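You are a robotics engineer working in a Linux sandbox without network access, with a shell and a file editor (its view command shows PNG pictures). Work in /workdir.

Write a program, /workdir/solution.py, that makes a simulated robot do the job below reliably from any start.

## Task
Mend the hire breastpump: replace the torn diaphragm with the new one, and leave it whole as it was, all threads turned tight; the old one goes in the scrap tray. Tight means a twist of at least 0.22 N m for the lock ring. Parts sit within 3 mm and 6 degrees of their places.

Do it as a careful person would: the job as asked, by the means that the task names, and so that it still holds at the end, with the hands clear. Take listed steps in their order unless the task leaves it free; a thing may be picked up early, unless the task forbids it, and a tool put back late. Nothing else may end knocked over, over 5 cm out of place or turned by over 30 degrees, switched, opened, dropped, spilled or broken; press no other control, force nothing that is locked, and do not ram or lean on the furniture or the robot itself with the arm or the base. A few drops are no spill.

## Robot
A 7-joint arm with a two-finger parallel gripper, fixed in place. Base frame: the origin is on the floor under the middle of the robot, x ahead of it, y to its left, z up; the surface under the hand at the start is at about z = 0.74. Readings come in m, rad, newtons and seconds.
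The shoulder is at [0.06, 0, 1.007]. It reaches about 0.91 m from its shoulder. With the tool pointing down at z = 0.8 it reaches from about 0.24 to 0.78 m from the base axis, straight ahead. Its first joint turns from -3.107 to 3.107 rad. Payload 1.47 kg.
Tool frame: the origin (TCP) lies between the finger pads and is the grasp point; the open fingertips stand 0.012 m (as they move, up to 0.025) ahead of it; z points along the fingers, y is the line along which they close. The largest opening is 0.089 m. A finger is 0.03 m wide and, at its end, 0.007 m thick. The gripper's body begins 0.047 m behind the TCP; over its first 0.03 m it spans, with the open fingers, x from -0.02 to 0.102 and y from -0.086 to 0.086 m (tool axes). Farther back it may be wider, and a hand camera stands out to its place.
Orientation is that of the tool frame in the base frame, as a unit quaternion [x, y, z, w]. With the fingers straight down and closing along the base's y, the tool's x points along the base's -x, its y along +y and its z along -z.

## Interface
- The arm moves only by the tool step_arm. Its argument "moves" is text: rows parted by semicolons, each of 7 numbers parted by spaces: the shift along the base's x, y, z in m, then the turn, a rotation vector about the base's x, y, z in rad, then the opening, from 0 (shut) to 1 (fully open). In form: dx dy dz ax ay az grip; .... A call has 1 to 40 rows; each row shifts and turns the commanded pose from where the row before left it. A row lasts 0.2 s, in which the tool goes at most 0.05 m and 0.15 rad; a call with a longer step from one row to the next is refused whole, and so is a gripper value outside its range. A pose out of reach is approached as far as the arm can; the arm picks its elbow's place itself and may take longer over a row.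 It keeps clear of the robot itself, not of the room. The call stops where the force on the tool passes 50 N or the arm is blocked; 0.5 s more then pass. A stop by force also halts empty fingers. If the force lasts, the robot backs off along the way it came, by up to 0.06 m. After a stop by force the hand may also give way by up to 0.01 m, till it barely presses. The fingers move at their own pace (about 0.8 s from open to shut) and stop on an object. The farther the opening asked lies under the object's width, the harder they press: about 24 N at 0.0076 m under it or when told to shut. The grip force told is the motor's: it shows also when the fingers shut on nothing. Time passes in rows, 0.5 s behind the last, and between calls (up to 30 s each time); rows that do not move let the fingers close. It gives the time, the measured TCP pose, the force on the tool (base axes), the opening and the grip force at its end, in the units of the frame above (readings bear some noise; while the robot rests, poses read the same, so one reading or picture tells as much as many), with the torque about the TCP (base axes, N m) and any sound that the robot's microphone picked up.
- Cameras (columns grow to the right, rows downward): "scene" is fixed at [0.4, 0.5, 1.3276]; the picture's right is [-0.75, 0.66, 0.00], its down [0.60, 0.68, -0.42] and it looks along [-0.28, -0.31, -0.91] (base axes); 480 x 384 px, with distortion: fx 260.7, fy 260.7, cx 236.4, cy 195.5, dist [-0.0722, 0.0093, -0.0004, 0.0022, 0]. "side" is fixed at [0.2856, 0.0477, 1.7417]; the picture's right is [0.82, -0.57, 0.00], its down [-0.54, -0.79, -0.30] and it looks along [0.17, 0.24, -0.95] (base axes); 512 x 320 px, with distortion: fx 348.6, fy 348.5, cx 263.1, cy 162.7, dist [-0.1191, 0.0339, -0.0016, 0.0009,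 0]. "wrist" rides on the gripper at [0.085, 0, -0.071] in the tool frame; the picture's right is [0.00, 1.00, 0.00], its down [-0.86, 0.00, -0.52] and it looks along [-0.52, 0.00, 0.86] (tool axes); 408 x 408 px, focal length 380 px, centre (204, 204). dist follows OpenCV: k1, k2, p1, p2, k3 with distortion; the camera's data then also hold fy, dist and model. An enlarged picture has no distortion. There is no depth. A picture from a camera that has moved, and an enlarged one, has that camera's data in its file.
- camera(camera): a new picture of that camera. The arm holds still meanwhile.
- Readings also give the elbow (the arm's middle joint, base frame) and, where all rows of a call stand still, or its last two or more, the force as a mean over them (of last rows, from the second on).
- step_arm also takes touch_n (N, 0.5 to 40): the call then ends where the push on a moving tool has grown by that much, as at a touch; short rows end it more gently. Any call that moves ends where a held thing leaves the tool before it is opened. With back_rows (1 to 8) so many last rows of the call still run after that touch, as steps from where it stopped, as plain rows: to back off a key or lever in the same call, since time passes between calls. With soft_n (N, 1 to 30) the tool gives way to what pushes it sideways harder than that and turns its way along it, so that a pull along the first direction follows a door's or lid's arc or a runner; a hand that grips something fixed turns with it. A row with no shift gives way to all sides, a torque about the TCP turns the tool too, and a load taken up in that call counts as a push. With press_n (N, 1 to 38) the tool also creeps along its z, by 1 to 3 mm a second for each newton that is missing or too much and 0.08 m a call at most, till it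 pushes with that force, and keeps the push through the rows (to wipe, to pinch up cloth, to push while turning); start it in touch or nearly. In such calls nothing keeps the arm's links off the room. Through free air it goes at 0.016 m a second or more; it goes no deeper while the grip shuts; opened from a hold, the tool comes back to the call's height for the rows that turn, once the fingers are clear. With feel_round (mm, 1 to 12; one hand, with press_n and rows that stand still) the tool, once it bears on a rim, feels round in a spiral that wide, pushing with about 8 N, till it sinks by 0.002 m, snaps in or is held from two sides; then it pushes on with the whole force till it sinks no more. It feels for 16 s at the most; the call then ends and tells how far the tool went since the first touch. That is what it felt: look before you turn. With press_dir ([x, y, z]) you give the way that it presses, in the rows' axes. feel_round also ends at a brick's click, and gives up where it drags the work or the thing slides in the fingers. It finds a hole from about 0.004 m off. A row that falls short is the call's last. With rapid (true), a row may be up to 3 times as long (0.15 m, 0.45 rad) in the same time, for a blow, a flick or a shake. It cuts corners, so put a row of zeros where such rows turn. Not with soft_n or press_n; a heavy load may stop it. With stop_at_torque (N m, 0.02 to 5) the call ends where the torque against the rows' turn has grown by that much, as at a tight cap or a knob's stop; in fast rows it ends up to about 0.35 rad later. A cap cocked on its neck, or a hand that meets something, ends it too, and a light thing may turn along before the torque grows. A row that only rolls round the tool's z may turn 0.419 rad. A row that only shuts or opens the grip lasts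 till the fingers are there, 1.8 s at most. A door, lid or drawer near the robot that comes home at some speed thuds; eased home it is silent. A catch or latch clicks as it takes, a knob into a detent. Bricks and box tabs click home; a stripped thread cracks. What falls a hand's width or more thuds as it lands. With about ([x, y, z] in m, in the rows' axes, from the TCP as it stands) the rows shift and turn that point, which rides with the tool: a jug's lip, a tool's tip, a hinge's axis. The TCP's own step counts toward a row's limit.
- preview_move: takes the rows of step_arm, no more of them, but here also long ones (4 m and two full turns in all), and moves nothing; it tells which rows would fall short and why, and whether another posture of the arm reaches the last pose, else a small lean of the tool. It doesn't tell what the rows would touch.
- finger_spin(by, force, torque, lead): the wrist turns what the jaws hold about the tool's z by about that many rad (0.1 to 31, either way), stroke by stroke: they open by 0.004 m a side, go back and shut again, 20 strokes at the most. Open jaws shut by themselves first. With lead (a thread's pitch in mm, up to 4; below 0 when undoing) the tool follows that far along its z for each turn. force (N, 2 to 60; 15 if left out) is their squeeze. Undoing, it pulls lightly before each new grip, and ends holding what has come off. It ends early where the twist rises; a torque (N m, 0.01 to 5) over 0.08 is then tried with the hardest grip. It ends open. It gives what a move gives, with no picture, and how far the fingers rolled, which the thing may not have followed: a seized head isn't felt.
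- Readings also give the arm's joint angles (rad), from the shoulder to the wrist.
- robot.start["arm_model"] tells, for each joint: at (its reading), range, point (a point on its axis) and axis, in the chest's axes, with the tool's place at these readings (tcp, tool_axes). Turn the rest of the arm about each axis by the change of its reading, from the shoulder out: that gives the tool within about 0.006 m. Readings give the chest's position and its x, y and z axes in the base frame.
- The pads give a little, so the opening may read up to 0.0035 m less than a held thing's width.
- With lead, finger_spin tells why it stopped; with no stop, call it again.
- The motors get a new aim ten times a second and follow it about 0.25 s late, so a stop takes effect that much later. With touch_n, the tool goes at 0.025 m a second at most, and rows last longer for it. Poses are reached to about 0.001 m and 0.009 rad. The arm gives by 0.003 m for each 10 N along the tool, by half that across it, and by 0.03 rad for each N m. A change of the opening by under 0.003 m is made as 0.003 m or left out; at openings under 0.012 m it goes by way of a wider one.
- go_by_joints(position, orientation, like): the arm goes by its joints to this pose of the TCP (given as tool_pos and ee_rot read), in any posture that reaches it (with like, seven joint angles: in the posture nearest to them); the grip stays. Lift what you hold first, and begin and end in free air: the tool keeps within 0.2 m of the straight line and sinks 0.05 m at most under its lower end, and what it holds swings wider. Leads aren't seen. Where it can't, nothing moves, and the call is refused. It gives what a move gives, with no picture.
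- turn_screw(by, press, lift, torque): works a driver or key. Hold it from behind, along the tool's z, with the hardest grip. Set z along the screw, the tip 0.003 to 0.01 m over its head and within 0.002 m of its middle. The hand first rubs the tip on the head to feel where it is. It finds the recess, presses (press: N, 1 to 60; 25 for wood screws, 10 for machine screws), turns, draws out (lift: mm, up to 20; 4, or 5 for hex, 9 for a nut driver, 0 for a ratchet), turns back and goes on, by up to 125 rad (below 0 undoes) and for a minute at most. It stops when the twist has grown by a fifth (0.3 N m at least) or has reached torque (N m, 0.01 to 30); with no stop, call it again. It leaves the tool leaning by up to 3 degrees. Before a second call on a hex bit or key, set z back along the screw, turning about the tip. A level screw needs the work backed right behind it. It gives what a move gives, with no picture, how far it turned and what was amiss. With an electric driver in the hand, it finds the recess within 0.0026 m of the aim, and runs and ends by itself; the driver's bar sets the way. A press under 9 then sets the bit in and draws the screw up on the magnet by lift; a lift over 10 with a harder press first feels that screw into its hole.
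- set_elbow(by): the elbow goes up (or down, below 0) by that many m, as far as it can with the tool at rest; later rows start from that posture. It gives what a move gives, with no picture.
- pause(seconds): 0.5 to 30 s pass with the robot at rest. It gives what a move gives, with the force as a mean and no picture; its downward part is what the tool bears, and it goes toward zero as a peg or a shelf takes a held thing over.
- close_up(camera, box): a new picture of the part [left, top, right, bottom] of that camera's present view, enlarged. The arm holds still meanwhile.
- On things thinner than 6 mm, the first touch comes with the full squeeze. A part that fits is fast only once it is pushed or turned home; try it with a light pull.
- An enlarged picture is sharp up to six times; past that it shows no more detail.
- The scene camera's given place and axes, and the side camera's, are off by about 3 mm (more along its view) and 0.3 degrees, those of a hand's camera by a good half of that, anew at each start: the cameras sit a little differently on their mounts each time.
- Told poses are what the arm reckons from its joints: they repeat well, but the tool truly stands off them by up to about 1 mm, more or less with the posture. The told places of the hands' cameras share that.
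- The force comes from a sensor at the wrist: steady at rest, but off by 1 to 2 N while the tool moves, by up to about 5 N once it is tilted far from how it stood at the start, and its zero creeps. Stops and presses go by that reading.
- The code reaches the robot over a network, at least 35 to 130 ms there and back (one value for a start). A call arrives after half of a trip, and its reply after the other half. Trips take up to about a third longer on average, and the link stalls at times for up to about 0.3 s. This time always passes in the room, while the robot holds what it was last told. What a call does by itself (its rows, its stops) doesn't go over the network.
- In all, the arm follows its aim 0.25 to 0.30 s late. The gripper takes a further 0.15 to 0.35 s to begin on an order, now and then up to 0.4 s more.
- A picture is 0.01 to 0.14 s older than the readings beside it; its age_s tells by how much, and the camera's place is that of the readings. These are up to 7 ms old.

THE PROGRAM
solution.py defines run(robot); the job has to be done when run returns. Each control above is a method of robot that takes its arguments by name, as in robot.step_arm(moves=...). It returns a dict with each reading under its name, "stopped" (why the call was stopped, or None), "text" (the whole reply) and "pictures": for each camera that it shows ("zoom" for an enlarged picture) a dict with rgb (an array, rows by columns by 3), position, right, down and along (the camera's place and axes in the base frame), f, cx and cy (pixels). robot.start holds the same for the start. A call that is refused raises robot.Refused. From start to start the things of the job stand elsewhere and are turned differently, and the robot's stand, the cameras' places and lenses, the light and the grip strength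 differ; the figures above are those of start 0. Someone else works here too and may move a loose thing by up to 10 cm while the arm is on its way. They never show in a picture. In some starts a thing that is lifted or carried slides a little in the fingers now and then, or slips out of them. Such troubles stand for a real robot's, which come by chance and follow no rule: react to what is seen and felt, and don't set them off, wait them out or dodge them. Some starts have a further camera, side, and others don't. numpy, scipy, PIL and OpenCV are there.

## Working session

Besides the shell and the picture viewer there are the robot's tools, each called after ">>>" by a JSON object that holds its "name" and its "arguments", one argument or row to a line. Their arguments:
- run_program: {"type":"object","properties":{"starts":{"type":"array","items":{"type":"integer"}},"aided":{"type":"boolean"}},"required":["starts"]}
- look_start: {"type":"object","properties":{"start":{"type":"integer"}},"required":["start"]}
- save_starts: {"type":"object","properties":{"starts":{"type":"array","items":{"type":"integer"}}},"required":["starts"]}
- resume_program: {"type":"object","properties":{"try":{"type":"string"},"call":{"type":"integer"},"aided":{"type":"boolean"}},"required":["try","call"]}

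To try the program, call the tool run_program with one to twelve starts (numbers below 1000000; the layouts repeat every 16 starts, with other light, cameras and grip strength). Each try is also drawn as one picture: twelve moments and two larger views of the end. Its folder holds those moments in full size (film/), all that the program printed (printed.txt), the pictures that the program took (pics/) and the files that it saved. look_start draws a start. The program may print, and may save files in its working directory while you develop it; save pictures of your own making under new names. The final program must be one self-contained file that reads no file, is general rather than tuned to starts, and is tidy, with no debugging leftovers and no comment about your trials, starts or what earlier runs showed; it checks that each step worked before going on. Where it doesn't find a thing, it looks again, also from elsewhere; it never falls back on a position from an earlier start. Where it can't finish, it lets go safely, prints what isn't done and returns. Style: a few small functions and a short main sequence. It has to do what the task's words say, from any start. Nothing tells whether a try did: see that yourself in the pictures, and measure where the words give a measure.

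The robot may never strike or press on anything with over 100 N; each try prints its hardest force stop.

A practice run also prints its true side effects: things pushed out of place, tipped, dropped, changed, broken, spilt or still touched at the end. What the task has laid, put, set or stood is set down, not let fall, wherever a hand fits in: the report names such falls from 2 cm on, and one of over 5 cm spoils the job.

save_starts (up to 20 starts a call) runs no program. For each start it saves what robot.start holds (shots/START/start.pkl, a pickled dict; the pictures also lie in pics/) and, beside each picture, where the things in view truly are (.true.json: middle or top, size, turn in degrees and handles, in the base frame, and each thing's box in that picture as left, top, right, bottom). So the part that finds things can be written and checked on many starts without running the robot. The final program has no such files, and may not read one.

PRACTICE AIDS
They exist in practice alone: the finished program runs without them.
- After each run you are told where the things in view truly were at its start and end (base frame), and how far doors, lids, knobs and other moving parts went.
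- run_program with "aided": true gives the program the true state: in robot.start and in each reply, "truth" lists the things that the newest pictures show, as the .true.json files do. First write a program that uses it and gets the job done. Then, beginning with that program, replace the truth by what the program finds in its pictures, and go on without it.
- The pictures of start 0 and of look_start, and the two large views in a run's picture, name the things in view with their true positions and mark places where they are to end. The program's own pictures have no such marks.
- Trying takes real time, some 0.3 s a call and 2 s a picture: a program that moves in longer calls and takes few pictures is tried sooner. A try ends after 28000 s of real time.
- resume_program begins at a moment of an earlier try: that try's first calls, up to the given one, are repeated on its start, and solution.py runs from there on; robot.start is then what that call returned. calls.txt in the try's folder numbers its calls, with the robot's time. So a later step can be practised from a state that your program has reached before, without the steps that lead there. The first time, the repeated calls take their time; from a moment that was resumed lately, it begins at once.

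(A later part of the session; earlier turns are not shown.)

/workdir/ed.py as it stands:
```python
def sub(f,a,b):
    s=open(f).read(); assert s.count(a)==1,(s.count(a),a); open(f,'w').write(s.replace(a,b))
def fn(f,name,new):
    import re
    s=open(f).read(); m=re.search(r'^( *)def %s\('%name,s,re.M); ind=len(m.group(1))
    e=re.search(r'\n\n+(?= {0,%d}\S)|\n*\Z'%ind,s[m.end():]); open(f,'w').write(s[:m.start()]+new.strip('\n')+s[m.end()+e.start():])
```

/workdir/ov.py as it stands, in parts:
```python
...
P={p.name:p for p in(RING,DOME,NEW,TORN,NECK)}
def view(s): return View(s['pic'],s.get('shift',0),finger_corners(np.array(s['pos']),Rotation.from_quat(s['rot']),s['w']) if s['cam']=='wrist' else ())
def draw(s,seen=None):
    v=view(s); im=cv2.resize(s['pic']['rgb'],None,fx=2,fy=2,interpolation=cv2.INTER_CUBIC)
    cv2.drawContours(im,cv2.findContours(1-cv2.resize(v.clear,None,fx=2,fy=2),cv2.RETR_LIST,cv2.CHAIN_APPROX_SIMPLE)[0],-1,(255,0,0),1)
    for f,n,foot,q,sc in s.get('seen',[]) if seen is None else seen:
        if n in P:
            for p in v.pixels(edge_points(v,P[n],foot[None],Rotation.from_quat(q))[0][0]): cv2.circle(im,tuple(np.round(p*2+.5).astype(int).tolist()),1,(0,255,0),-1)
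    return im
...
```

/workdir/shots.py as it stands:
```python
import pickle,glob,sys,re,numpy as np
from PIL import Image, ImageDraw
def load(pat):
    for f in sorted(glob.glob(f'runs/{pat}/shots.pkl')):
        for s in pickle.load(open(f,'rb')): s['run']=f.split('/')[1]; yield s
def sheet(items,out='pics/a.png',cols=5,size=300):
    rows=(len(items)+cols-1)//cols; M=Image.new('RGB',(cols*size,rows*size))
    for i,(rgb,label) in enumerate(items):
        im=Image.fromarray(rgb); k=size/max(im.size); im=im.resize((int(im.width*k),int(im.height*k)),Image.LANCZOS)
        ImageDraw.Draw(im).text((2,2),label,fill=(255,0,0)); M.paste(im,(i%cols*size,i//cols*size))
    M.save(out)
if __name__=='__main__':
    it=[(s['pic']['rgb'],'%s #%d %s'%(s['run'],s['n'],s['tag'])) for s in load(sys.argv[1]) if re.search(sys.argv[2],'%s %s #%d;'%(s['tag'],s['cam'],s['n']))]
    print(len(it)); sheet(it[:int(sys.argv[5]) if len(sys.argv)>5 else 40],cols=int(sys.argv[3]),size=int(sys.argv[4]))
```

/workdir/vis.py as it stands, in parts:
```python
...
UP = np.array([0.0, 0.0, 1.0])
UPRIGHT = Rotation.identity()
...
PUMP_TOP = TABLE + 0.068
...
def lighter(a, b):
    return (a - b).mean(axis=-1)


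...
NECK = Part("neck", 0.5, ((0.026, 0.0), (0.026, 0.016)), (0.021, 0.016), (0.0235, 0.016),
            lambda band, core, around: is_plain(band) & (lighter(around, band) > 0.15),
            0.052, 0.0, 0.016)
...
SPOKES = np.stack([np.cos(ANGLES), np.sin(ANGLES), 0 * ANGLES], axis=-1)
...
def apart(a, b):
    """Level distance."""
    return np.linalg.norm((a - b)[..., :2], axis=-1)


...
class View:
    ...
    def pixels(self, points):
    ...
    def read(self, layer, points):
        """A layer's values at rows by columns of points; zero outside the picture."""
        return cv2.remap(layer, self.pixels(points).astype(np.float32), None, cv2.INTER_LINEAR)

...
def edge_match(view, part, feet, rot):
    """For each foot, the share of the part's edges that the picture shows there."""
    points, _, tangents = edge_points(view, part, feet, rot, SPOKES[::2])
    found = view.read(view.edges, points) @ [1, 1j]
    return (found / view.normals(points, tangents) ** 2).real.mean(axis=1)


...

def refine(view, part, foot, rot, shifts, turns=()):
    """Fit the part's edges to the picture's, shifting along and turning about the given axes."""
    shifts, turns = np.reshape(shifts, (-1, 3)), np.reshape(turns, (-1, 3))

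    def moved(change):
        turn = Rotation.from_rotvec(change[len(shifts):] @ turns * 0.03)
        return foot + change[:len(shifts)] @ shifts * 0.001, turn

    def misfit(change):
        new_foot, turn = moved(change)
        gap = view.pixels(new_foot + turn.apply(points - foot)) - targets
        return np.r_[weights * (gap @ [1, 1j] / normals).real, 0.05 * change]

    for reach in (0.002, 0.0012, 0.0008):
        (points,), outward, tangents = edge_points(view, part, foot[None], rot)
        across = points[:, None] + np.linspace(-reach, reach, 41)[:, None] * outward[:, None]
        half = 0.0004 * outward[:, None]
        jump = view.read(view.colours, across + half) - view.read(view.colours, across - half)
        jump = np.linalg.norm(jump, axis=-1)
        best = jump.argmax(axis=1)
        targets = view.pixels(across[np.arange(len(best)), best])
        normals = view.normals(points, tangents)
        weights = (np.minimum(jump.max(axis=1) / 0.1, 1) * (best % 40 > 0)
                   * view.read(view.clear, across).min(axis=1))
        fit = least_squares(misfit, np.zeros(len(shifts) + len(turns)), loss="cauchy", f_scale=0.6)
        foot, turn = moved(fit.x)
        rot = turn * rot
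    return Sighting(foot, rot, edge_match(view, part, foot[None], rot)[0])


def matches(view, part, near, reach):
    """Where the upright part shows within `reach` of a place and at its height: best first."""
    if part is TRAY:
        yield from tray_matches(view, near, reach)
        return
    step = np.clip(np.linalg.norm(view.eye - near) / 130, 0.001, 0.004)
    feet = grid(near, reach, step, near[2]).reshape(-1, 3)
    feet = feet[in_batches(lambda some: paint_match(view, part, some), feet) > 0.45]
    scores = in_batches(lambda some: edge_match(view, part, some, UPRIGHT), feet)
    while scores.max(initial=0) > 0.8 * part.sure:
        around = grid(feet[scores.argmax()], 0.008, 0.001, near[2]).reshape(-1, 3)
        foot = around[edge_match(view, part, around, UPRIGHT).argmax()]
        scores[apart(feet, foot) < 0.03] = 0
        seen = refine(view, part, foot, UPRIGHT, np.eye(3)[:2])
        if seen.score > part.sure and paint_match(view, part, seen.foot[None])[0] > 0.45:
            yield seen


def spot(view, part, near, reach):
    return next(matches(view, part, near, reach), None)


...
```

```bash
cd /workdir && cat mot.py
```

```text
# ---------------------------------------------------------------- moving

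class Failed(Exception):
    """The job can't go on."""


class Dropped(Exception):
    """The part is no longer between the fingers."""


def azimuth(place):
    return np.arctan2(place[1] - SHOULDER[1], place[0] - SHOULDER[0])


def outward(angle, radius, z):
    return at(SHOULDER[:2] + radius * np.array([np.cos(angle), np.sin(angle)]), z)


def lean_for(place):
    """The least outward lean of the fingers that keeps the wrist within easy reach."""
    leans = np.arange(0, 0.9, 0.02)
    out = apart(place, SHOULDER) - 0.247 * np.sin(leans) - 0.076 * np.cos(leans)
    up = CARRY_HEIGHT - SHOULDER[2] + 0.247 * np.cos(leans) - 0.076 * np.sin(leans)
    return leans[np.argmin(np.maximum(np.hypot(out, up), 0.63))]


def attitude(place, lean=0.0, roll=0.0, aside=0.0):
    """The tool over a place. It leans away from the robot, or by an angle `aside` of that, and
    with no roll its camera is on the side that it leans to."""
    return Rotation.from_euler("ZYZ", [azimuth(place) + aside, -lean, np.pi - roll]) * FINGERS_DOWN


class Arm:
    """The robot's controls, with its latest readings and the pose it was last told."""

    def __init__(self, robot):
        self.robot = robot
        self.opening = OPEN
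        self.holding = False
        self.camera_shift = np.zeros(3)
        self.read(robot.start)
        self.aim, self.aim_rot = self.pos, self.rot

    def read(self, reply):
        self.pos, self.rot = np.array(reply["tool_pos"]), Rotation.from_quat(reply["ee_rot"])
        self.width, self.joints = reply["gripper_width"], reply["joint angles"]
        if reply["stopped"] or "out of reach" in reply["text"]:
            self.aim, self.aim_rot = self.pos, self.rot
        if self.holding and ("left the tool" in reply["text"] or self.width < self.opening + 0.003):
            self.holding = False
            raise Dropped
        return reply

    def step(self, pos, rot=None, stride=0.025, **options):
        """Go straight to a pose; tells whether something stopped the move."""
        rot = self.aim_rot if rot is None else rot
        shift, turn = pos - self.aim, (rot * self.aim_rot.inv()).as_rotvec()
        last_joint = self.joints[6] + azimuth(pos) - azimuth(self.aim) - turn[2]
        if abs(turn[2]) > 1 and abs(last_joint) > np.pi:  # past its end: turn the other way round
            turn *= 1 - 2 * np.pi / np.linalg.norm(turn)
        count = min(40, int(max(np.linalg.norm(shift) / stride, np.linalg.norm(turn) / 0.12)) + 1)
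        row = " ".join(f"{x:.6f}" for x in [*shift / count, *turn / count, self.opening / OPEN])
        self.aim, self.aim_rot = pos, rot
        return self.read(self.robot.step_arm(moves=";".join([row] * count), **options))["stopped"]

    def go(self, pos, rot=None, stride=0.025):
        """A move through free air, which has to arrive. Contacts shift the pose that the robot
        counts its rows from, so this is reckoned anew from where it ends."""
        rot = self.aim_rot if rot is None else rot
        for _ in range(3):
            stopped = self.step(pos, rot, stride)
            if stopped:
                raise Failed(stopped)
            miss, twist = self.pos - pos, (self.rot * rot.inv()).as_rotvec()
            if np.linalg.norm(miss) < 0.002 and np.linalg.norm(twist) < 0.02:
                self.aim, self.aim_rot = pos + 0.3 * miss, Rotation.from_rotvec(0.3 * twist) * rot
                return
            self.aim, self.aim_rot = self.pos, self.rot
        if np.linalg.norm(miss) > 0.01:
            raise Failed(f"the arm doesn't reach {pos.round(2)}")

    def feel_down(self, pos):
        """Sink towards a place until something is touched; tells how far above it the tool ends."""
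        self.step(pos, stride=0.0025, touch_n=4)
        return self.pos[2] - pos[2]

    def feel_in(self):
        """Ease the held part off the rim that it bears on, and push it lightly home."""
        self.step(self.aim, press_n=8, press_dir=[0, 0, -1], feel_round=4)
        self.aim = self.pos
        self.step(self.aim + 0.002 * UP)

    def rise(self, z):
        if self.aim[2] < z - 0.002:
            self.go(at(self.aim, z), stride=0.012)

    def swing(self, pos, rot, roll):
        """Go by the joints, into the posture that has the elbow straight up."""
        try:
            self.read(self.robot.go_by_joints(
                position=pos.tolist(), orientation=rot.as_quat().tolist(),
                like=[azimuth(pos), 0, 0, 1.9, 0, 1.2, roll]))
            self.aim, self.aim_rot = pos, rot
        except self.robot.Refused:
            self.step(pos, rot)

    def travel(self, pos, rot):
        """Go to a pose over the tops of the things on the table."""
        if apart(pos, self.aim) > 0.05:
            self.rise(CARRY_HEIGHT)
            if abs(self.joints[2]) > 1.3:
                self.rise(CARRY_HEIGHT + 0.05)
                self.swing(self.aim, self.aim_rot, self.joints[6])
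            if pos[2] < CARRY_HEIGHT:
                self.go(at(pos, CARRY_HEIGHT), rot)
        self.go(pos, rot)

    def set_fingers(self, opening):
        self.opening, self.holding = min(opening, OPEN), False
        self.step(self.aim)

    def grip(self, width):
        """Squeeze a thing of this width; tells whether one is between the fingers."""
        self.set_fingers(width - 0.009)
        self.holding = abs(self.width - width) < 0.004
        return self.holding

    def spin(self, by, torque, lead):
        reply = self.read(self.robot.finger_spin(by=by, force=30, torque=torque, lead=lead))
        self.aim, self.aim_rot = self.pos, self.rot
        return reply["stopped"] or ""

    def view(self):
        picture = self.robot.camera(camera="wrist")["pictures"]["wrist"]
        return View(picture, self.rot.apply(self.camera_shift),
                    finger_corners(self.pos, self.rot, self.width))

    def view_close(self, place, rot):
        """A near view of a place, past whatever the fingers hold."""
        self.travel(place + 0.015 * UP - rot.apply([0.03, 0, 0.08]), rot)
        return self.view()

    def view_from_above(self, place):
        """A wide view, with the camera looking straight down. The arm swings there in short arcs."""
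        start, end = azimuth(self.aim), azimuth(place)
        if self.aim[2] < SURVEY_HEIGHT - 0.01:
            self.rise(CARRY_HEIGHT)
            self.step(outward(start, min(apart(self.aim, SHOULDER), 0.62), SURVEY_HEIGHT))
        radius = np.clip(apart(place, SHOULDER) - 0.04, 0.38, 0.72)
        for angle in np.linspace(start, end, int(abs(end - start) / 0.8) + 2)[1:]:
            pos = outward(angle, radius, SURVEY_HEIGHT)
            self.swing(pos, attitude(pos, lean=0.55), roll=0)
        return self.view()


# ---------------------------------------------------------------- finding

class Bench:
    """Finds the things, and keeps where each was last seen and where the table is bare."""

    def __init__(self, arm):
        self.arm = arm
        self.places = {}
        self.wide_views = []
        self.taken = []

    def views_all_round(self):
        """New views from the fixed cameras, then from the hand, nearest places first."""
        robot, start = self.arm.robot, self.arm.pos
        for camera in sorted(set(robot.start["pictures"]) - {"wrist"}):
            yield View(robot.camera(camera=camera)["pictures"][camera], zoom=3)
        places = [outward(angle, radius, TABLE) for radius, count in ((0.45, 5), (0.75, 8))
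                  for angle in np.linspace(-1.4, 1.4, count)]
        for place in sorted(places, key=lambda place: apart(place, start)):
            yield self.arm.view_from_above(place)

    def table_depth(self, points):
        """How far points lie within the area that was seen to be bare table."""
        cells = grid(self.places[NECK], 0.7, 0.01, TABLE)
        bare = np.any([bare_table(view, cells) for view in self.wide_views], axis=0)
        depth = ndimage.distance_transform_edt(bare) - ndimage.distance_transform_edt(~bare)
        index = np.moveaxis((points - cells[0, 0])[..., :2], -1, 0) / 0.01
        return 0.01 * ndimage.map_coordinates(depth, index, order=1, mode="nearest")

    def has_footing(self, foot):
        """Whether something is under this foot: the table, the pump's top or its neck."""
        off = apart(foot, self.places[NECK])
        if foot[2] < PUMP_TOP:
            return off > 0.08 and self.table_depth(foot[None])[0] > -0.06
        return off < 0.02 if foot[2] > PUMP_TOP else 0.04 < off < 0.13

    def candidates(self, view, part, place, reach, levels):
        """The best few matches around a place that aren't other things; on the neck, where the
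        parts look most alike, a match counts for less."""
        others = [foot for other, foot in self.places.items()
                  if other not in (part, TRAY) and foot[2] < PUMP_TOP]
        found = [seen for z in levels for seen in islice(matches(view, part, at(place, z), reach), 6)
                 if all(apart(seen.foot, other) > 0.04 for other in others)
                 and (TABLE not in levels or self.has_footing(seen.foot))]
        found.sort(key=lambda seen: 0.35 * (seen.foot[2] > PUMP_TOP) - seen.score)
        return [seen.foot for seen in found[:3]]

    def confirm(self, part, place, levels):
        """Look for the part around a place, from above and then from near by."""
        self.wide_views.append(self.arm.view_from_above(place))
        for foot in self.candidates(self.wide_views[-1], part, place, 0.2, levels):
            seen = spot(self.arm.view_close(foot, self.approach(part, foot)), part, foot, 0.015)
            if seen:
                self.note(part, seen.foot)
                return True
        return False

    def note(self, part, foot):
        self.places[part] = foot
        if foot[2] > PUMP_TOP:
            self.places[NECK] = at(foot, PUMP_TOP)

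    def search(self, part, levels):
        """Find the part where it was last seen, or else anywhere in reach."""
        if part in self.places and self.confirm(part, self.places[part], levels):
            return
        for view in self.views_all_round():
            self.wide_views.append(view)
            for foot in self.candidates(view, part, SHOULDER, 0.95, levels):
                if self.confirm(part, foot, levels):
                    return
        raise Failed(f"the {part.name} is nowhere to be seen")

    def measure(self, part, view):
        """Update the part's place from a near view; tells how far off it was."""
        place = self.places[part]
        seen = spot(view, part, place, 0.05)
        if not seen:
            return np.inf
        self.note(part, seen.foot)
        return apart(seen.foot, place)

    def locate(self, part, lean=0.0):
        """Go and measure the part's place from near by, following it if it has been moved."""
        for _ in range(5):
            place = self.places[part]
            off = self.measure(part, self.arm.view_close(place, self.approach(part, place, lean)))
            if off < 0.015:
                return self.places[part]
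            if off == np.inf:
                self.search(part, [place[2]])
        raise Failed(f"the {part.name} can't be made out")

    def ring_misfit(self):
        """The shift of the hand's camera that would make views of the ring from opposite sides
        agree with each other and with the height of a tight ring."""
        ring = self.locate(RING)
        rows, feet = [], []
        for roll in (-1.5, 1.5):
            view = self.arm.view_close(ring, attitude(ring, roll=roll))
            seen = spot(view, RING, ring, 0.012)
            if not seen:
                return np.full(3, np.inf)
            feet.append(refine(view, RING, seen.foot, UPRIGHT, np.eye(3)).foot - RING_TIGHT * UP)
            rows.append(np.hstack([-self.arm.rot.as_matrix(), np.eye(3)[:, :2]]))
        return np.linalg.lstsq(np.vstack(rows), np.concatenate(feet), rcond=None)[0][:3]

    def room(self, points, part):
        """How far points of the table are from its edge and from every thing but this part."""
        room = [self.table_depth(points)] + [apart(points, place) - 0.03 for place in self.taken]
        room += [apart(points, place) - (0.13 if other is NECK else other.width / 2)
                 for other, place in self.places.items() if other is not part]
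        return np.min(room, axis=0)

    def approach(self, part, place, lean=0.0):
        """The tool's attitude at a place that leaves most room for its fingers and camera."""
        needed = lean_for(place)
        if lean > needed + 0.4:  # leaning straight out, the wrist would be in line with the forearm
            return attitude(place, lean, aside=1.2)
        if needed or abs(lean) > 0.02 or place[2] > PUMP_TOP or part in (NECK, TRAY):
            return attitude(place, max(lean, needed) if needed else lean)
        side = part.width / 2 + 0.035
        rolls = np.linspace(-2.4, 2.4, 13)
        hand = [attitude(place, roll=roll).apply([(0, side, 0), (0, -side, 0), (0.09, 0, 0)])
                for roll in rolls]
        lack = np.maximum(0.03 - self.room(place + hand, part), 0)
        return attitude(place, roll=rolls[np.argmin(lack ** 2 @ [1, 1, 0.3] + 2e-5 * abs(rolls))])

    def free_spot(self, part, lean):
        """Go to a place of the table that is seen to be bare, near the pump and in easy reach."""
        cells = grid(self.places[NECK], 0.5, 0.01, TABLE).reshape(-1, 3)
        way = apart(cells, self.places[NECK]) + 5 * np.maximum(abs(apart(cells, SHOULDER) - 0.48), 0.1)
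        for _ in range(6):
            place = cells[np.argmin(way - 10 * np.minimum(self.room(cells, part), 0.08))]
            view = self.arm.view_close(place, self.approach(part, place, lean))
            if bare_table(view, grid(place, 0.035, 0.005, TABLE)).mean() > 0.9:
                return place
            self.taken.append(place)
        raise Failed(f"there is no room on the table for the {part.name}")


# ---------------------------------------------------------------- handling

# How a part sits in the fingers: its foot in the tool's frame, and the lean that holds it upright.
Hold = namedtuple("Hold", "foot lean")


def grasp(bench, part, lean=0.0):
    """Close the fingers on the part, after a last look that it is still there."""
    arm = bench.arm
    for _ in range(5):
        arm.set_fingers(part.width + 0.024)
        foot = bench.locate(part, lean)
        rot = bench.approach(part, foot, lean)
        slope = rot.apply([1, 0, 0])[2]
        lowest_corner = [-HALF_FINGER * min(1, 2 * slope), 0, tip_ahead(part.width)]
        over_foot = part.grip * UP - rot.apply(lowest_corner)
        arm.go(foot + over_foot + 0.045 * UP, rot)
        arm.robot.pause(seconds=0.7)
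        if bench.measure(part, arm.view()) > 0.003:
            continue
        foot = bench.places[part]
        arm.go(foot + over_foot + 0.025 * UP)
        if arm.feel_down(foot + over_foot) < 0.007 and arm.grip(part.width):
            return Hold(arm.rot.inv().apply(foot - arm.pos) * [1, 0, 1], np.arcsin(slope))
        arm.set_fingers(part.width + 0.024)
        arm.rise(CARRY_HEIGHT)
    raise Failed(f"the fingers get no hold of the {part.name}")


def unscrew(bench):
    if not any("come off" in bench.arm.spin(by=-22, torque=1.0, lead=-3) for _ in range(3)):
        raise Failed("the lock ring doesn't come off")


def left_in_neck(arm, flange, pos):
    """Lift the dome to `pos`; tells whether the torn diaphragm's near edge still lies low."""
    arm.go(pos, stride=0.003)
    edge = flange + 0.0035 * UP + 0.0252 * SPOKES[SPOKES @ arm.rot.apply([1, 0, 0]) > 0.85]
    view = arm.view()
    return is_yellow(view.read(view.colours, edge[None])).mean() > 0.7


def peel(bench):
    """Lift the gripped dome off the torn diaphragm, which tends to cling to it. Drawn up at a
    slant, the diaphragm drags on the neck's wall and parts on that side; shifts across that
    slant then twist its other edge free. If they don't, the dome is gripped from another side."""
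    arm, dome = bench.arm, bench.places[DOME]
    if 0.004 < apart(dome, bench.places.setdefault(TORN, at(dome, DIAPHRAGM_SEAT))) < 0.02:
        return  # a dome that lies askew after a slip has parted already
    seat = arm.pos
    for roll, way in zip((1.4, -0.9, 0.5, -1.4, 0.9) * 2, (1, -1) * 5):
        front, side = arm.aim_rot.apply([(1, 0, 0), (0, way, 0)])
        arm.step(seat + 0.007 * side, stride=0.002)
        arm.step(seat + 0.009 * side + 0.007 * UP, stride=0.0002)
        arm.step(seat + 0.009 * side + 0.014 * UP, stride=0.0005)
        for across in (0.009, -0.009):
            arm.step(seat + 0.005 * side + 0.014 * UP + across * front, stride=0.0015)
        if all(left_in_neck(arm, dome, seat + lift * UP) for lift in (0.022, 0.034)):
            return
        if arm.feel_down(seat) > 0.003:
            arm.feel_in()
        arm.set_fingers(DOME.width + 0.02)
        arm.go(seat, attitude(dome, roll=roll))
        if not arm.grip(DOME.width):
            raise Dropped
    raise Failed("the torn diaphragm sticks to the dome")


def check_ring_hold(arm, hold):
    """How the ring sits in the fingers, taken anew from a picture if it has slid."""
    upright = arm.rot * Rotation.from_rotvec([0, np.pi - hold.lean, 0])
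    seen = spot_held(arm.view(), RING, arm.pos + arm.rot.apply(hold.foot), upright, arm.rot)
    foot, axis = arm.rot.inv().apply([seen.foot - arm.pos, seen.rot.apply(UP)])
    now = Hold(foot * [1, 0, 1], np.arcsin(axis[0]))
    slid = np.linalg.norm(now.foot - hold.foot) > 0.002 or abs(now.lean - hold.lean) > 0.07
    return now if slid and seen.score > RING.sure else hold


def set_down(bench, part, hold, base, z):
    """Carry the held part to its base, or to a free spot of the table, and let go of it there."""
    arm = bench.arm
    for attempt in range(4):
        arm.rise(CARRY_HEIGHT)
        goal = at(bench.locate(base, hold.lean), z) if base else bench.free_spot(part, hold.lean)
        if part is RING:
            hold = check_ring_hold(arm, hold)
        rot = bench.approach(base or part, goal, hold.lean)
        pos = goal - rot.apply(hold.foot)
        arm.go(pos + 0.042 * UP, rot)
        # The ring is let go just above its thread, to settle there by itself.
        arm.feel_down(pos + (0.0045 if base is DOME else -0.012) * UP)
        if {NECK: 0.003, DOME: 0.0065}.get(base, np.inf) < arm.pos[2] - pos[2] < 0.02:
            arm.feel_in()
        # A wrong height means that the pump was moved or, if not, that the part has slid.
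        leeway = 0.0035 if base in (NECK, NEW) and not attempt else 0.012
        if abs(arm.pos[2] - pos[2]) < leeway:
            arm.set_fingers(part.width + 0.02)
            bench.places[part] = goal
            arm.rise(arm.aim[2] + 0.045)
            return goal
    raise Failed(f"the {part.name} doesn't go into its place")


def move(bench, part, base=None, z=TABLE, within=np.inf, loosen=None):
    """Take a part to its base, or to a free spot of the table, and see that it stands there.
    `loosen` frees it where it sits on the pump."""
    arm = bench.arm
    for _ in range(8):
        try:
            hold = grasp(bench, part, lean_for(bench.places[base]) if base else 0.0)
            if loosen and bench.places[part][2] > PUMP_TOP:
                loosen(bench)
            goal = set_down(bench, part, hold, base, z)
        except Dropped:
            levels = {TABLE, PUMP_TOP, max(z, bench.places[part][2])}
            bench.places[part] = at(arm.pos, TABLE)
            arm.set_fingers(OPEN)
            bench.search(part, levels)
            continue
        foot = bench.locate(part)
        if apart(foot, bench.locate(TRAY) if base is TRAY else goal) < within:
            return
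    raise Failed(f"the {part.name} doesn't stay in its place")


def let_go(arm):
    """Put whatever is held down on what is below it, and take the hand away."""
    if arm.holding:
        arm.holding = False
        arm.feel_down(at(arm.aim, TABLE))
    arm.set_fingers(arm.width + 0.02)
    arm.step(at(arm.aim, max(arm.aim[2], CARRY_HEIGHT)), stride=0.012)


# ---------------------------------------------------------------- the job

def survey(bench):
    """Find the things, and set the hand's camera right on the ring."""
    bench.search(RING, [RING_TIGHT])
    for _ in range(3):
        misfit = bench.ring_misfit()
        if np.linalg.norm(misfit) < 0.008:
            bench.arm.camera_shift = misfit
            break
    bench.places[DOME] = at(bench.places[RING], DOME_SEAT)
    bench.search(NEW, [TABLE])
    bench.search(TRAY, [TABLE])


def screw_on(bench):
    """Put the ring back and turn it until it is tight, and as low as it was."""
    arm = bench.arm
    for _ in range(3):
        move(bench, RING, DOME, RING_LOOSE, within=0.005, loosen=unscrew)
        grasp(bench, RING)
        arm.holding = False
        tight = any("rose to the torque" in arm.spin(by=25, torque=0.35, lead=3) for _ in range(3))
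        arm.set_fingers(OPEN)
        arm.rise(CARRY_HEIGHT)
        bench.places[RING] = at(bench.places[RING], RING_TIGHT)
        if tight and np.linalg.norm(bench.ring_misfit()) < 0.002:
            return
    raise Failed("the lock ring doesn't go tight")


def run(robot):
    bench = Bench(Arm(robot))
    steps = [
        ("find the things", lambda: survey(bench)),
        ("take off the lock ring", lambda: move(bench, RING, loosen=unscrew)),
        ("take off the dome", lambda: move(bench, DOME, loosen=peel)),
        ("scrap the torn diaphragm", lambda: move(bench, TORN, TRAY, TRAY_FLOOR, within=0.03)),
        ("seat the new diaphragm", lambda: move(bench, NEW, NECK, DIAPHRAGM_SEAT, within=0.003)),
        ("put the dome back", lambda: move(bench, DOME, NEW, DOME_SEAT, within=0.002)),
        ("screw the lock ring tight", lambda: screw_on(bench)),
    ]
    for number, (_, step) in enumerate(steps):
        try:
            step()
        except (Failed, robot.Refused) as trouble:
            print(f"Stopped: {trouble}. Not done:", ", ".join(name for name, _ in steps[number:]))
            let_go(bench.arm)
            return
    bench.arm.step(bench.arm.aim + 0.08 * UP)
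    print("The pump is mended.")
```

```bash
cd /workdir && ls && cat evn.py spy.py trc.py sm && ls runs | tail -30
```

```text
aided.py
an.py
base.txt
base2.txt
base3.txt
col.py
dims.py
drop.py
dump.py
ed.py
ev.py
evn.py
evw.py
exp0.txt
exp1.txt
ims.pkl
lg
lib0.py
mk
mont.py
mot.py
mot_025.py
ov.py
pics
rpeel.py
runs
shots
shots.py
sm
solution.py
spy.py
start0
t1.py
t2.py
t3.py
t4.py
t5.py
trc.py
vis.py
vis_047.py
wide.py
# re-run logged near spots with current vis.py; also DOME on bare NEW/TORN/NECK
from vis import *
import shots,ov,collections,sys
R=collections.Counter()
for s in shots.load(sys.argv[1]):
    for f,n,foot,q,sc in s.get('seen',[]):
        if f=='spot' and n in ov.P and s['run']!='046_start10' and s['pos'][2]<1:
            v=ov.view(s); m=spot(v,ov.P[n],foot,0.02); R[n,'same' if m and apart(m.foot,foot)<0.001 else (s['run'],s['n'],m and round(apart(m.foot,foot),4))]+=1
            if 'diaph' in n and foot[2]>.8: R['dome on',n,bool(spot(v,DOME,at(foot,DOME_SEAT),0.015))]+=1
print(R)

# ---- development wrapper
import pickle as _pk
class Spy:
    def __init__(s,robot):
        s.robot=robot; s.start=robot.start; s.Refused=robot.Refused; s.T={}; s.n=0; s.shots=[]; s.log=[]; s.last=robot.start; s.tag=''; s.note('start',{},robot.start)
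    def note(s,name,k,r):
        if 'tool_pos' in r: s.last=r
        L=s.last; ch=[]
        for t in r.get('truth') or []:
            if 'centre' not in t: continue
            o=s.T.get(t['name']); s.T[t['name']]=t
            if o is None or np.linalg.norm(np.subtract(o['centre'],t['centre']))>0.0012 or abs(o['tilt']-t['tilt'])>1:
                rel=Rotation.from_quat(L['ee_rot']).inv().apply(np.subtract(t['centre'],L['tool_pos']))
                ch.append('%s %s tilt%d yaw%d'%(t['name'],t['centre'],t['tilt'],t['yaw'])+(' rel%s'%np.round(rel*1000,1) if np.linalg.norm(rel)<0.04 else ''))
        kk={a:b for a,b in k.items() if a not in('moves','position','orientation','like')}
        extra=[l for l in r['text'].split('\n') if l.split(':')[0] not in s.start and not l.startswith(('joints allow','mean f','taken','stopped'))] if name not in ('close_up',) else []
        s.log.append('%d %s%s '%(s.n,name,kk or '')+('t%.0f %s F%s w%.4f/%.0f j%s'%(L['time'],L['tool_pos'],str(L['contact_force'])+('T%s'%L['wrist_torque'] if np.linalg.norm(L['contact_force'])>2 else ''),L['gripper_width'],L['grip_force'],np.round(L['joint angles'],1)[[0,2,6]]) if 'tool_pos' in r else '')+(' STOP:'+r['stopped'][:110] if r['stopped'] else '')+(' %s'%extra if extra else '')+''.join('\n        '+c for c in ch))
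        for c,p in r['pictures'].items(): s.shots.append(dict(n=s.n,cam=c,tag=s.tag,pic=dict(p),T=dict(s.T),pos=L['tool_pos'],rot=L['ee_rot'],w=L['gripper_width']))
    def __getattr__(s,name):
        def f(**k):
            s.n+=1
            try: r=getattr(s.robot,name)(**k)
            except s.Refused as e:
                s.log.append('%d %s REFUSED %s'%(s.n,name,e)); raise
            s.note(name,k,r); return r
        return f
_run=run
def run(robot):
    spy=Spy(robot)
    try: _run(spy)
    finally:
        open('log.txt','w').write('\n'.join(spy.log)); _pk.dump(spy.shots,open('shots.pkl','wb'))

# ---- development tracing
_SPY=[None]
def _foot(n):
    T=_SPY[0].T; t=T.get({'dome':'pump dome','neck':'hire breastpump'}.get(n,n))
    if t is None: return np.full(3,np.nan)
    if n=='neck': y=np.radians(t['yaw']); return at(np.array(t['centre'])+0.012*np.array([-np.sin(y),np.cos(y),0]),PUMP_TOP)
    return np.array(t['centre'])-[0,0,t['size'][2]/2]
def _see(f):
    def g(view,part,*a,**k):
        r=f(view,part,*a,**k); s=_SPY[0]
        if r is None: s.log.append('    > %s %s NONE'%(f.__name__,part.name)); s.shots[-1]['tag']+='NONE %s;'%part.name; return r
        e=(r.foot-_foot(part.name))*1000
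        s.log.append('    > %s %s %.2f %s tilt%.0f'%(f.__name__,part.name,r.score,'err%s'%e.round(1) if np.isfinite(e[0]) else r.foot.round(4),np.degrees(np.arccos(min(1,r.rot.apply(UP)[2])))))
        s.shots[-1]['tag']+='%s %s %.2f;'%(f.__name__,part.name,r.score); s.shots[-1]['shift']=view.eye-view.picture['position']; s.shots[-1].setdefault('seen',[]).append((f.__name__,part.name,r.foot,r.rot.as_quat(),r.score))
        return r
    return g
def _call(f):
    def g(*a,**k):
        _SPY[0].log.append('## %s %s'%(f.__name__,' '.join(x.name for x in a if isinstance(x,Part)))); return f(*a,**k)
    return g
for _n in ('spot','spot_held','spot_fallen'):
    if _n in globals(): globals()[_n]=_see(globals()[_n])
for _n in ('grasp','unscrew','peel','lower','set_down','tighten','let_go','recover','turn_over'):
    if _n in globals(): globals()[_n]=_call(globals()[_n])
_run2=_run
def _run(spy): _SPY[0]=spy; _run2(spy)
#!/usr/bin/env python3
# sm RUNGLOB : one-line flow summary per run
import re,glob,sys
for f in sorted(glob.glob('runs/%s/log.txt'%sys.argv[1])):
    o=[];j3=0;fm=0;tag=''
    for l in open(f).read().split('\n'):
        m=re.search(r' j\[([^]]*)\]',l)
        if m: j3=max(j3,abs(float(m.group(1).split()[1])))
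        if l.startswith('##'):
            w=l.split(); tag=w[1]
            if tag not in('set_down','unscrew'): o.append({'grasp':'G','lower':'L'}.get(w[1],w[1])+(w[2][0].replace('l','r') if len(w)>2 and tag=='grasp' else ''))
        elif l.endswith('NONE'): o.append('NONE')
        elif 'feel_round' in l: o.append('feel')
        elif 'left the tool' in l: o.append('DROP#'+l.split()[0])
        elif 'REFUSED' in l: o.append('REFUSED#'+l.split()[0])
        elif 'go_by' in l: o.append('^')
        elif tag=='peel' and 'camera{' in l: o.append('.')
        elif tag=='set_down' and 'touch_n' in l: o.append('t' if 'STOP' in l else 'notouch')
        elif 'STOP' in l and 'spin' not in l: o.append('STOP#'+l.split()[0])
    print(f.split('/')[1],'j3=%.1f'%j3,' '.join(o).replace('L t','Lt'))
042_start7
043_start2
044_start7
045_start2
046_start10
046_start11
046_start2
046_start6
046_start7
046_start9
047_start10
047_start12
047_start13
047_start14
047_start15
047_start16
047_start17
047_start20
048_start10
049_start10
050_start15
051_start15
052_start10
053_start7
054_start18
054_start19
054_start21
054_start22
054_start23
054_start24
```

```bash
cd /workdir && cat shots.py ov.py | head -60; cat > evn2.py <<'E'
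from vis import *
import shots,ov,collections,sys
for s in shots.load(sys.argv[1]):
    for f,n,foot,q,sc in s.get('seen',[]):
        if f=='spot' and n=='dome' and s['pos'][2]<1:
            v=ov.view(s); m=spot(v,ov.P[n],foot,0.02)
            if not m or apart(m.foot,foot)>0.001:
                t=np.array(s['T']['pump dome']['centre'])
                print(s['run'],s['n'],'old',((foot-t)[:2]*1000).round(1),round(sc,2),'new',m and ((m.foot-t)[:2]*1000).round(1),m and round(m.score,2))
E
python3 evn2.py '04[67]*'
```

```text
import pickle,glob,sys,re,numpy as np
from PIL import Image, ImageDraw
def load(pat):
    for f in sorted(glob.glob(f'runs/{pat}/shots.pkl')):
        for s in pickle.load(open(f,'rb')): s['run']=f.split('/')[1]; yield s
def sheet(items,out='pics/a.png',cols=5,size=300):
    rows=(len(items)+cols-1)//cols; M=Image.new('RGB',(cols*size,rows*size))
    for i,(rgb,label) in enumerate(items):
        im=Image.fromarray(rgb); k=size/max(im.size); im=im.resize((int(im.width*k),int(im.height*k)),Image.LANCZOS)
        ImageDraw.Draw(im).text((2,2),label,fill=(255,0,0)); M.paste(im,(i%cols*size,i//cols*size))
    M.save(out)
if __name__=='__main__':
    it=[(s['pic']['rgb'],'%s #%d %s'%(s['run'],s['n'],s['tag'])) for s in load(sys.argv[1]) if re.search(sys.argv[2],'%s %s #%d;'%(s['tag'],s['cam'],s['n']))]
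    print(len(it)); sheet(it[:int(sys.argv[5]) if len(sys.argv)>5 else 40],cols=int(sys.argv[3]),size=int(sys.argv[4]))
# ov.py RUNGLOB REGEX cols size [max] [crop] : logged sightings drawn on their pictures
from vis import *
import shots,sys,re
P={p.name:p for p in(RING,DOME,NEW,TORN,NECK)}
def view(s): return View(s['pic'],s.get('shift',0),finger_corners(np.array(s['pos']),Rotation.from_quat(s['rot']),s['w']) if s['cam']=='wrist' else ())
def draw(s,seen=None):
    v=view(s); im=cv2.resize(s['pic']['rgb'],None,fx=2,fy=2,interpolation=cv2.INTER_CUBIC)
    cv2.drawContours(im,cv2.findContours(1-cv2.resize(v.clear,None,fx=2,fy=2),cv2.RETR_LIST,cv2.CHAIN_APPROX_SIMPLE)[0],-1,(255,0,0),1)
    for f,n,foot,q,sc in s.get('seen',[]) if seen is None else seen:
        if n in P:
            for p in v.pixels(edge_points(v,P[n],foot[None],Rotation.from_quat(q))[0][0]): cv2.circle(im,tuple(np.round(p*2+.5).astype(int).tolist()),1,(0,255,0),-1)
    return im
if __name__=='__main__':
    S=[s for s in shots.load(sys.argv[1]) if re.search(sys.argv[2],'%s %s #%d;'%(s['tag'],s['cam'],s['n']))][:int(sys.argv[5]) if len(sys.argv)>5 else 30]
    shots.sheet([(draw(s)[300:,150:666] if len(sys.argv)>6 else draw(s),'%s #%d %s'%(s['run'],s['n'],s['tag'])) for s in S],cols=int(sys.argv[3]),size=int(sys.argv[4]))
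046_start10 77 old [ 125.4 -181.4] 0.65 new [ 123.8 -181.3] 0.65
046_start10 83 old [ 125.4 -181.1] 0.64 new [ 124.1 -181.6] 0.65
046_start6 46 old [ 0.4 -0. ] 0.52 new [4.6 5.3] 0.47
046_start9 45 old [6.7 3. ] 0.41 new [5.1 3.2] 0.39
046_start9 57 old [5.3 3.4] 0.4 new [ 0.3 -1.5] 0.45
046_start9 63 old [ 0.4 -1.5] 0.44 new [5.6 3. ] 0.42
047_start16 166 old [0.  0.4] 0.48 new [3.2 6.4] 0.49
```

```bash
cd /workdir && cat > evn3.py <<'E'
from vis import *
import shots,ov,collections,sys
it=[]
for s in shots.load('04[67]*'):
    if (s['run'],s['n']) in [('046_start6',46),('046_start9',45),('046_start9',63),('047_start16',166)]:
        for f,n,foot,q,sc in s.get('seen',[]):
            v=ov.view(s); m=spot(v,ov.P[n],foot,0.02)
            c=(v.pixels(foot+0.01*UP)*2).astype(int)
            x0,y0=max(0,c[0]-200),max(0,c[1]-200)
            it.append((ov.draw(s,[])[y0:y0+400,x0:x0+400],'%s %d'%(s['run'],s['n'])))
            it.append((ov.draw(s,[(f,n,m.foot,q,sc)])[y0:y0+400,x0:x0+400],'new'))
shots.sheet(it,cols=4,size=400)
E
python3 evn3.py
```

```text
(no output)
```

View /workdir/pics/a.png

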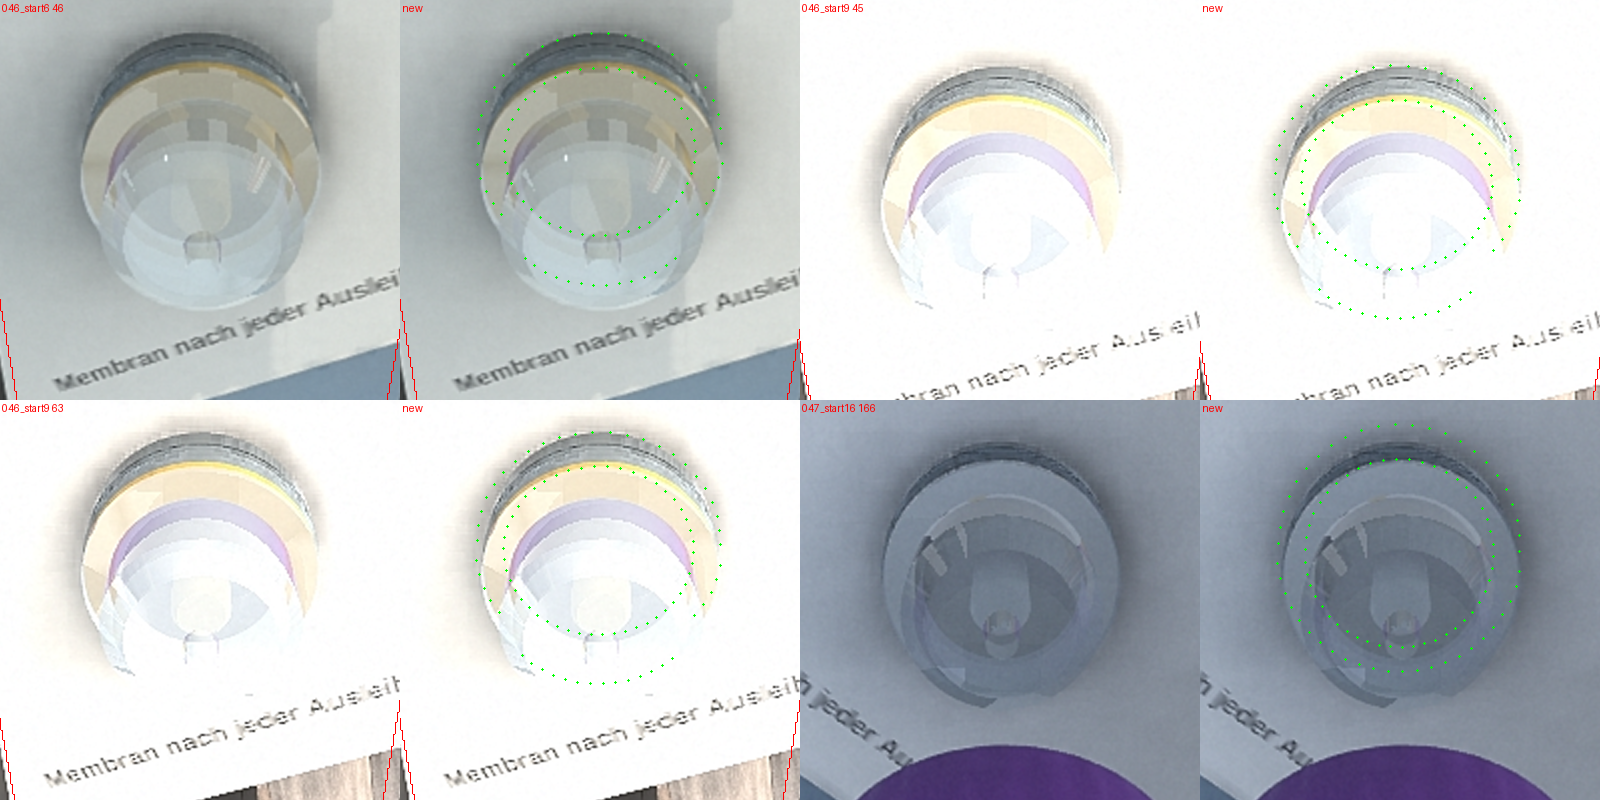

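```bash
cd /workdir && cat > /tmp/e.py <<'E'
import sys; sys.path.insert(0,'/workdir')
from ed import *
sub('vis.py','''        foot = around[edge_match(view, part, around, UPRIGHT).argmax()]
''','''        fits = edge_match(view, part, around, UPRIGHT)
        if near[2] > PUMP_TOP:  # the neck has to show under the part, and not be taken for it
            fits += 0.4 * edge_match(view, NECK, around + (PUMP_TOP - near[2]) * UP, UPRIGHT)
        foot = around[fits.argmax()]
''')
E
python3 /tmp/e.py; python3 evn2.py '04[67]*'; python3 evn2.py '02[235]*'; python3 evn2.py '054*';  python3 evn.py '04[67]*'
```

```text
046_start10 65 old [ 121.7 -179.3] 0.63 new [ 120.4 -179.7] 0.63
046_start10 71 old [ 125.6 -180.7] 0.66 new [ 123.9 -181.1] 0.63
046_start10 77 old [ 125.4 -181.4] 0.65 new [ 123.8 -181.3] 0.65
046_start10 83 old [ 125.4 -181.1] 0.64 new [ 124.  -181.5] 0.65
046_start2 44 old [1.2 1.2] 0.47 new [3.7 5.5] 0.43
046_start2 141 old [1.2 0. ] 0.47 new [-3.7  3.7] 0.44
046_start6 43 old [0.2 0.1] 0.52 new [5.5 4.1] 0.52
046_start6 46 old [ 0.4 -0. ] 0.52 new [4.6 5.3] 0.47
046_start9 45 old [6.7 3. ] 0.41 new [5.1 3.2] 0.39
046_start9 63 old [ 0.4 -1.5] 0.44 new [5.6 3. ] 0.42
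047_start16 148 old [-0.   0.1] 0.47 new [3.5 2.4] 0.4
047_start16 166 old [0.  0.4] 0.48 new [3.2 6.4] 0.49
022_start12 130 old [-1.5 -0.2] 0.55 new [-2.6 -0.9] 0.53
023_start7 152 old [-5.1  2.2] 0.45 new [-0.4 -1. ] 0.52
023_start7 172 old [1.2 2.6] 0.48 new [-0.9  1.7] 0.45
023_start7 193 old [-4.4 -1.6] 0.49 new [-3.5 -0.4] 0.51
054_start18 209 old [-0.6  6.4] 0.58 new None None
054_start18 212 old [2.1 9.1] 0.63 new None None
054_start18 215 old [7.3 3.6] 0.63 new None None
054_start18 218 old [3.  9.1] 0.63 new None None
054_start18 221 old [4.8 6.2] 0.64 new None None
054_start18 224 old [2.2 6.3] 0.61 new None None
054_start18 227 old [7.5 3.3] 0.61 new None None
054_start18 230 old [1.7 6.6] 0.58 new None None
054_start18 233 old [5.2 4.5] 0.62 new None None
054_start18 236 old [3.  6.8] 0.61 new None None
054_start18 239 old [7.5 3.7] 0.61 new None None
054_start19 55 old [-0.7  0.9] 0.48 new [5.9 3.6] 0.45
054_start19 79 old [-10.3  -3. ] 0.42 new [-9.9 -1.7] 0.4
054_start19 85 old [-9.6 -2.9] 0.43 new [-9.8 -1.8] 0.4
054_start19 97 old [-10.   -1.7] 0.4 new [-9.7 -2.8] 0.44
054_start19 100 old [-1.2 -0.3] 0.47 new [-2.6 -0.1] 0.44
054_start23 74 old [-0.5 -0.5] 0.52 new [6.2 1.9] 0.43
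054_start23 83 old [-0.2 -0.5] 0.51 new [-4. -0.] 0.49
054_start23 221 old [ 96.5 247.3] 0.6 new None None
054_start23 224 old [ 96.6 251.1] 0.67 new None None
054_start23 227 old [ 98.1 247.9] 0.58 new None None
054_start23 230 old [ 96.6 247.3] 0.61 new None None
054_start23 233 old [ 98.  247.8] 0.57 new None None
054_start23 241 old [ 95.  250.1] 0.63 new None None
054_start23 244 old [ 97.7 248.7] 0.61 new None None
054_start23 252 old [ 98.8 249.7] 0.61 new None None
054_start23 255 old [ 98.3 248. ] 0.58 new None None
054_start23 263 old [ 96.6 251.3] 0.67 new None None
054_start23 266 old [ 98.4 245.4] 0.61 new None None
Counter({('lock ring', 'same'): 169, ('dome', 'same'): 81, ('new diaphragm', 'same'): 46, ('torn diaphragm', 'same'): 32, ('dome on', 'torn diaphragm', False): 22, ('dome on', 'new diaphragm', False): 22, ('neck', 'same'): 11, ('dome', ('046_start2', 44, np.float64(0.0049))): 1, ('dome', ('046_start2', 141, np.float64(0.006))): 1, ('dome', ('046_start6', 43, np.float64(0.0066))): 1, ('dome', ('046_start6', 46, np.float64(0.0068))): 1, ('lock ring', ('046_start7', 149, np.float64(0.0033))): 1, ('dome', ('046_start9', 45, np.float64(0.0016))): 1, ('dome', ('046_start9', 63, np.float64(0.0069))): 1, ('torn diaphragm', ('047_start14', 82, np.float64(0.0013))): 1, ('dome', ('047_start16', 148, np.float64(0.0042))): 1, ('dome', ('047_start16', 166, np.float64(0.0068))): 1, ('lock ring', ('047_start20', 15, np.float64(0.0016))): 1})
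```

```bash
cd /workdir && cat > /tmp/e.py <<'E'
import sys; sys.path.insert(0,'/workdir')
from ed import *
sub('vis.py','''            fits += 0.4 * edge_match(view, NECK, around + (PUMP_TOP - near[2]) * UP, UPRIGHT)
''','''            fits += neck_match(view, around)
''')
sub('vis.py','''def refine(''','''def neck_match(view, places):
    """For each place, how sharply the neck's dark wall stands out from the pump's top under it."""
    facing = SPOKES[SPOKES @ (view.eye - places[0]) > 0]
    feet = places[:, None] * [1, 1, 0] + PUMP_TOP * UP
    wall, top = (view.read(view.colours, feet + radius * facing) for radius in (0.025, 0.027))
    return np.clip(lighter(top, wall), 0, 0.4).mean(axis=1)


def refine(''')
E
python3 /tmp/e.py; python3 evn2.py '04[67]*'; python3 evn2.py '02[235]*'; python3 evn2.py '054*' | grep -v 'None None';  python3 evn.py '04[67]*'
```

```text
046_start10 65 old [ 121.7 -179.3] 0.63 new [ 120.4 -179.7] 0.63
046_start10 71 old [ 125.6 -180.7] 0.66 new [ 123.9 -181.1] 0.63
046_start10 77 old [ 125.4 -181.4] 0.65 new [ 123.8 -181.3] 0.65
046_start10 83 old [ 125.4 -181.1] 0.64 new [ 124.1 -181.6] 0.65
046_start9 45 old [6.7 3. ] 0.41 new [ 0.1 -1.6] 0.43
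046_start9 51 old [7.  3.3] 0.44 new [ 0.2 -1.4] 0.44
046_start9 57 old [5.3 3.4] 0.4 new [ 0.3 -1.5] 0.45
023_start7 152 old [-5.1  2.2] 0.45 new [-0.4 -1. ] 0.52
023_start7 172 old [1.2 2.6] 0.48 new [-0.9  1.7] 0.45
023_start7 193 old [-4.4 -1.6] 0.49 new [-3.5 -0.4] 0.51
054_start19 79 old [-10.3  -3. ] 0.42 new [-9.9 -1.7] 0.4
054_start19 85 old [-9.6 -2.9] 0.43 new [-9.8 -1.8] 0.4
054_start19 97 old [-10.   -1.7] 0.4 new [-9.7 -2.8] 0.44
054_start19 100 old [-1.2 -0.3] 0.47 new [-2.6 -0.1] 0.44
054_start23 71 old [-6.   2.6] 0.46 new [-0.3 -0.5] 0.51
054_start23 77 old [-3.8 -0.2] 0.52 new [-0.1 -0.5] 0.51
Counter({('lock ring', 'same'): 170, ('dome', 'same'): 86, ('new diaphragm', 'same'): 46, ('torn diaphragm', 'same'): 33, ('dome on', 'torn diaphragm', False): 22, ('dome on', 'new diaphragm', False): 22, ('neck', 'same'): 11, ('dome', ('046_start9', 45, np.float64(0.0081))): 1, ('dome', ('046_start9', 51, np.float64(0.0083))): 1, ('dome', ('046_start9', 57, np.float64(0.007))): 1, ('lock ring', ('047_start12', 15, np.float64(0.0012))): 1})
```

```bash
cd /workdir && ./mk && grep -c drop solution.py
```

```text
0
```

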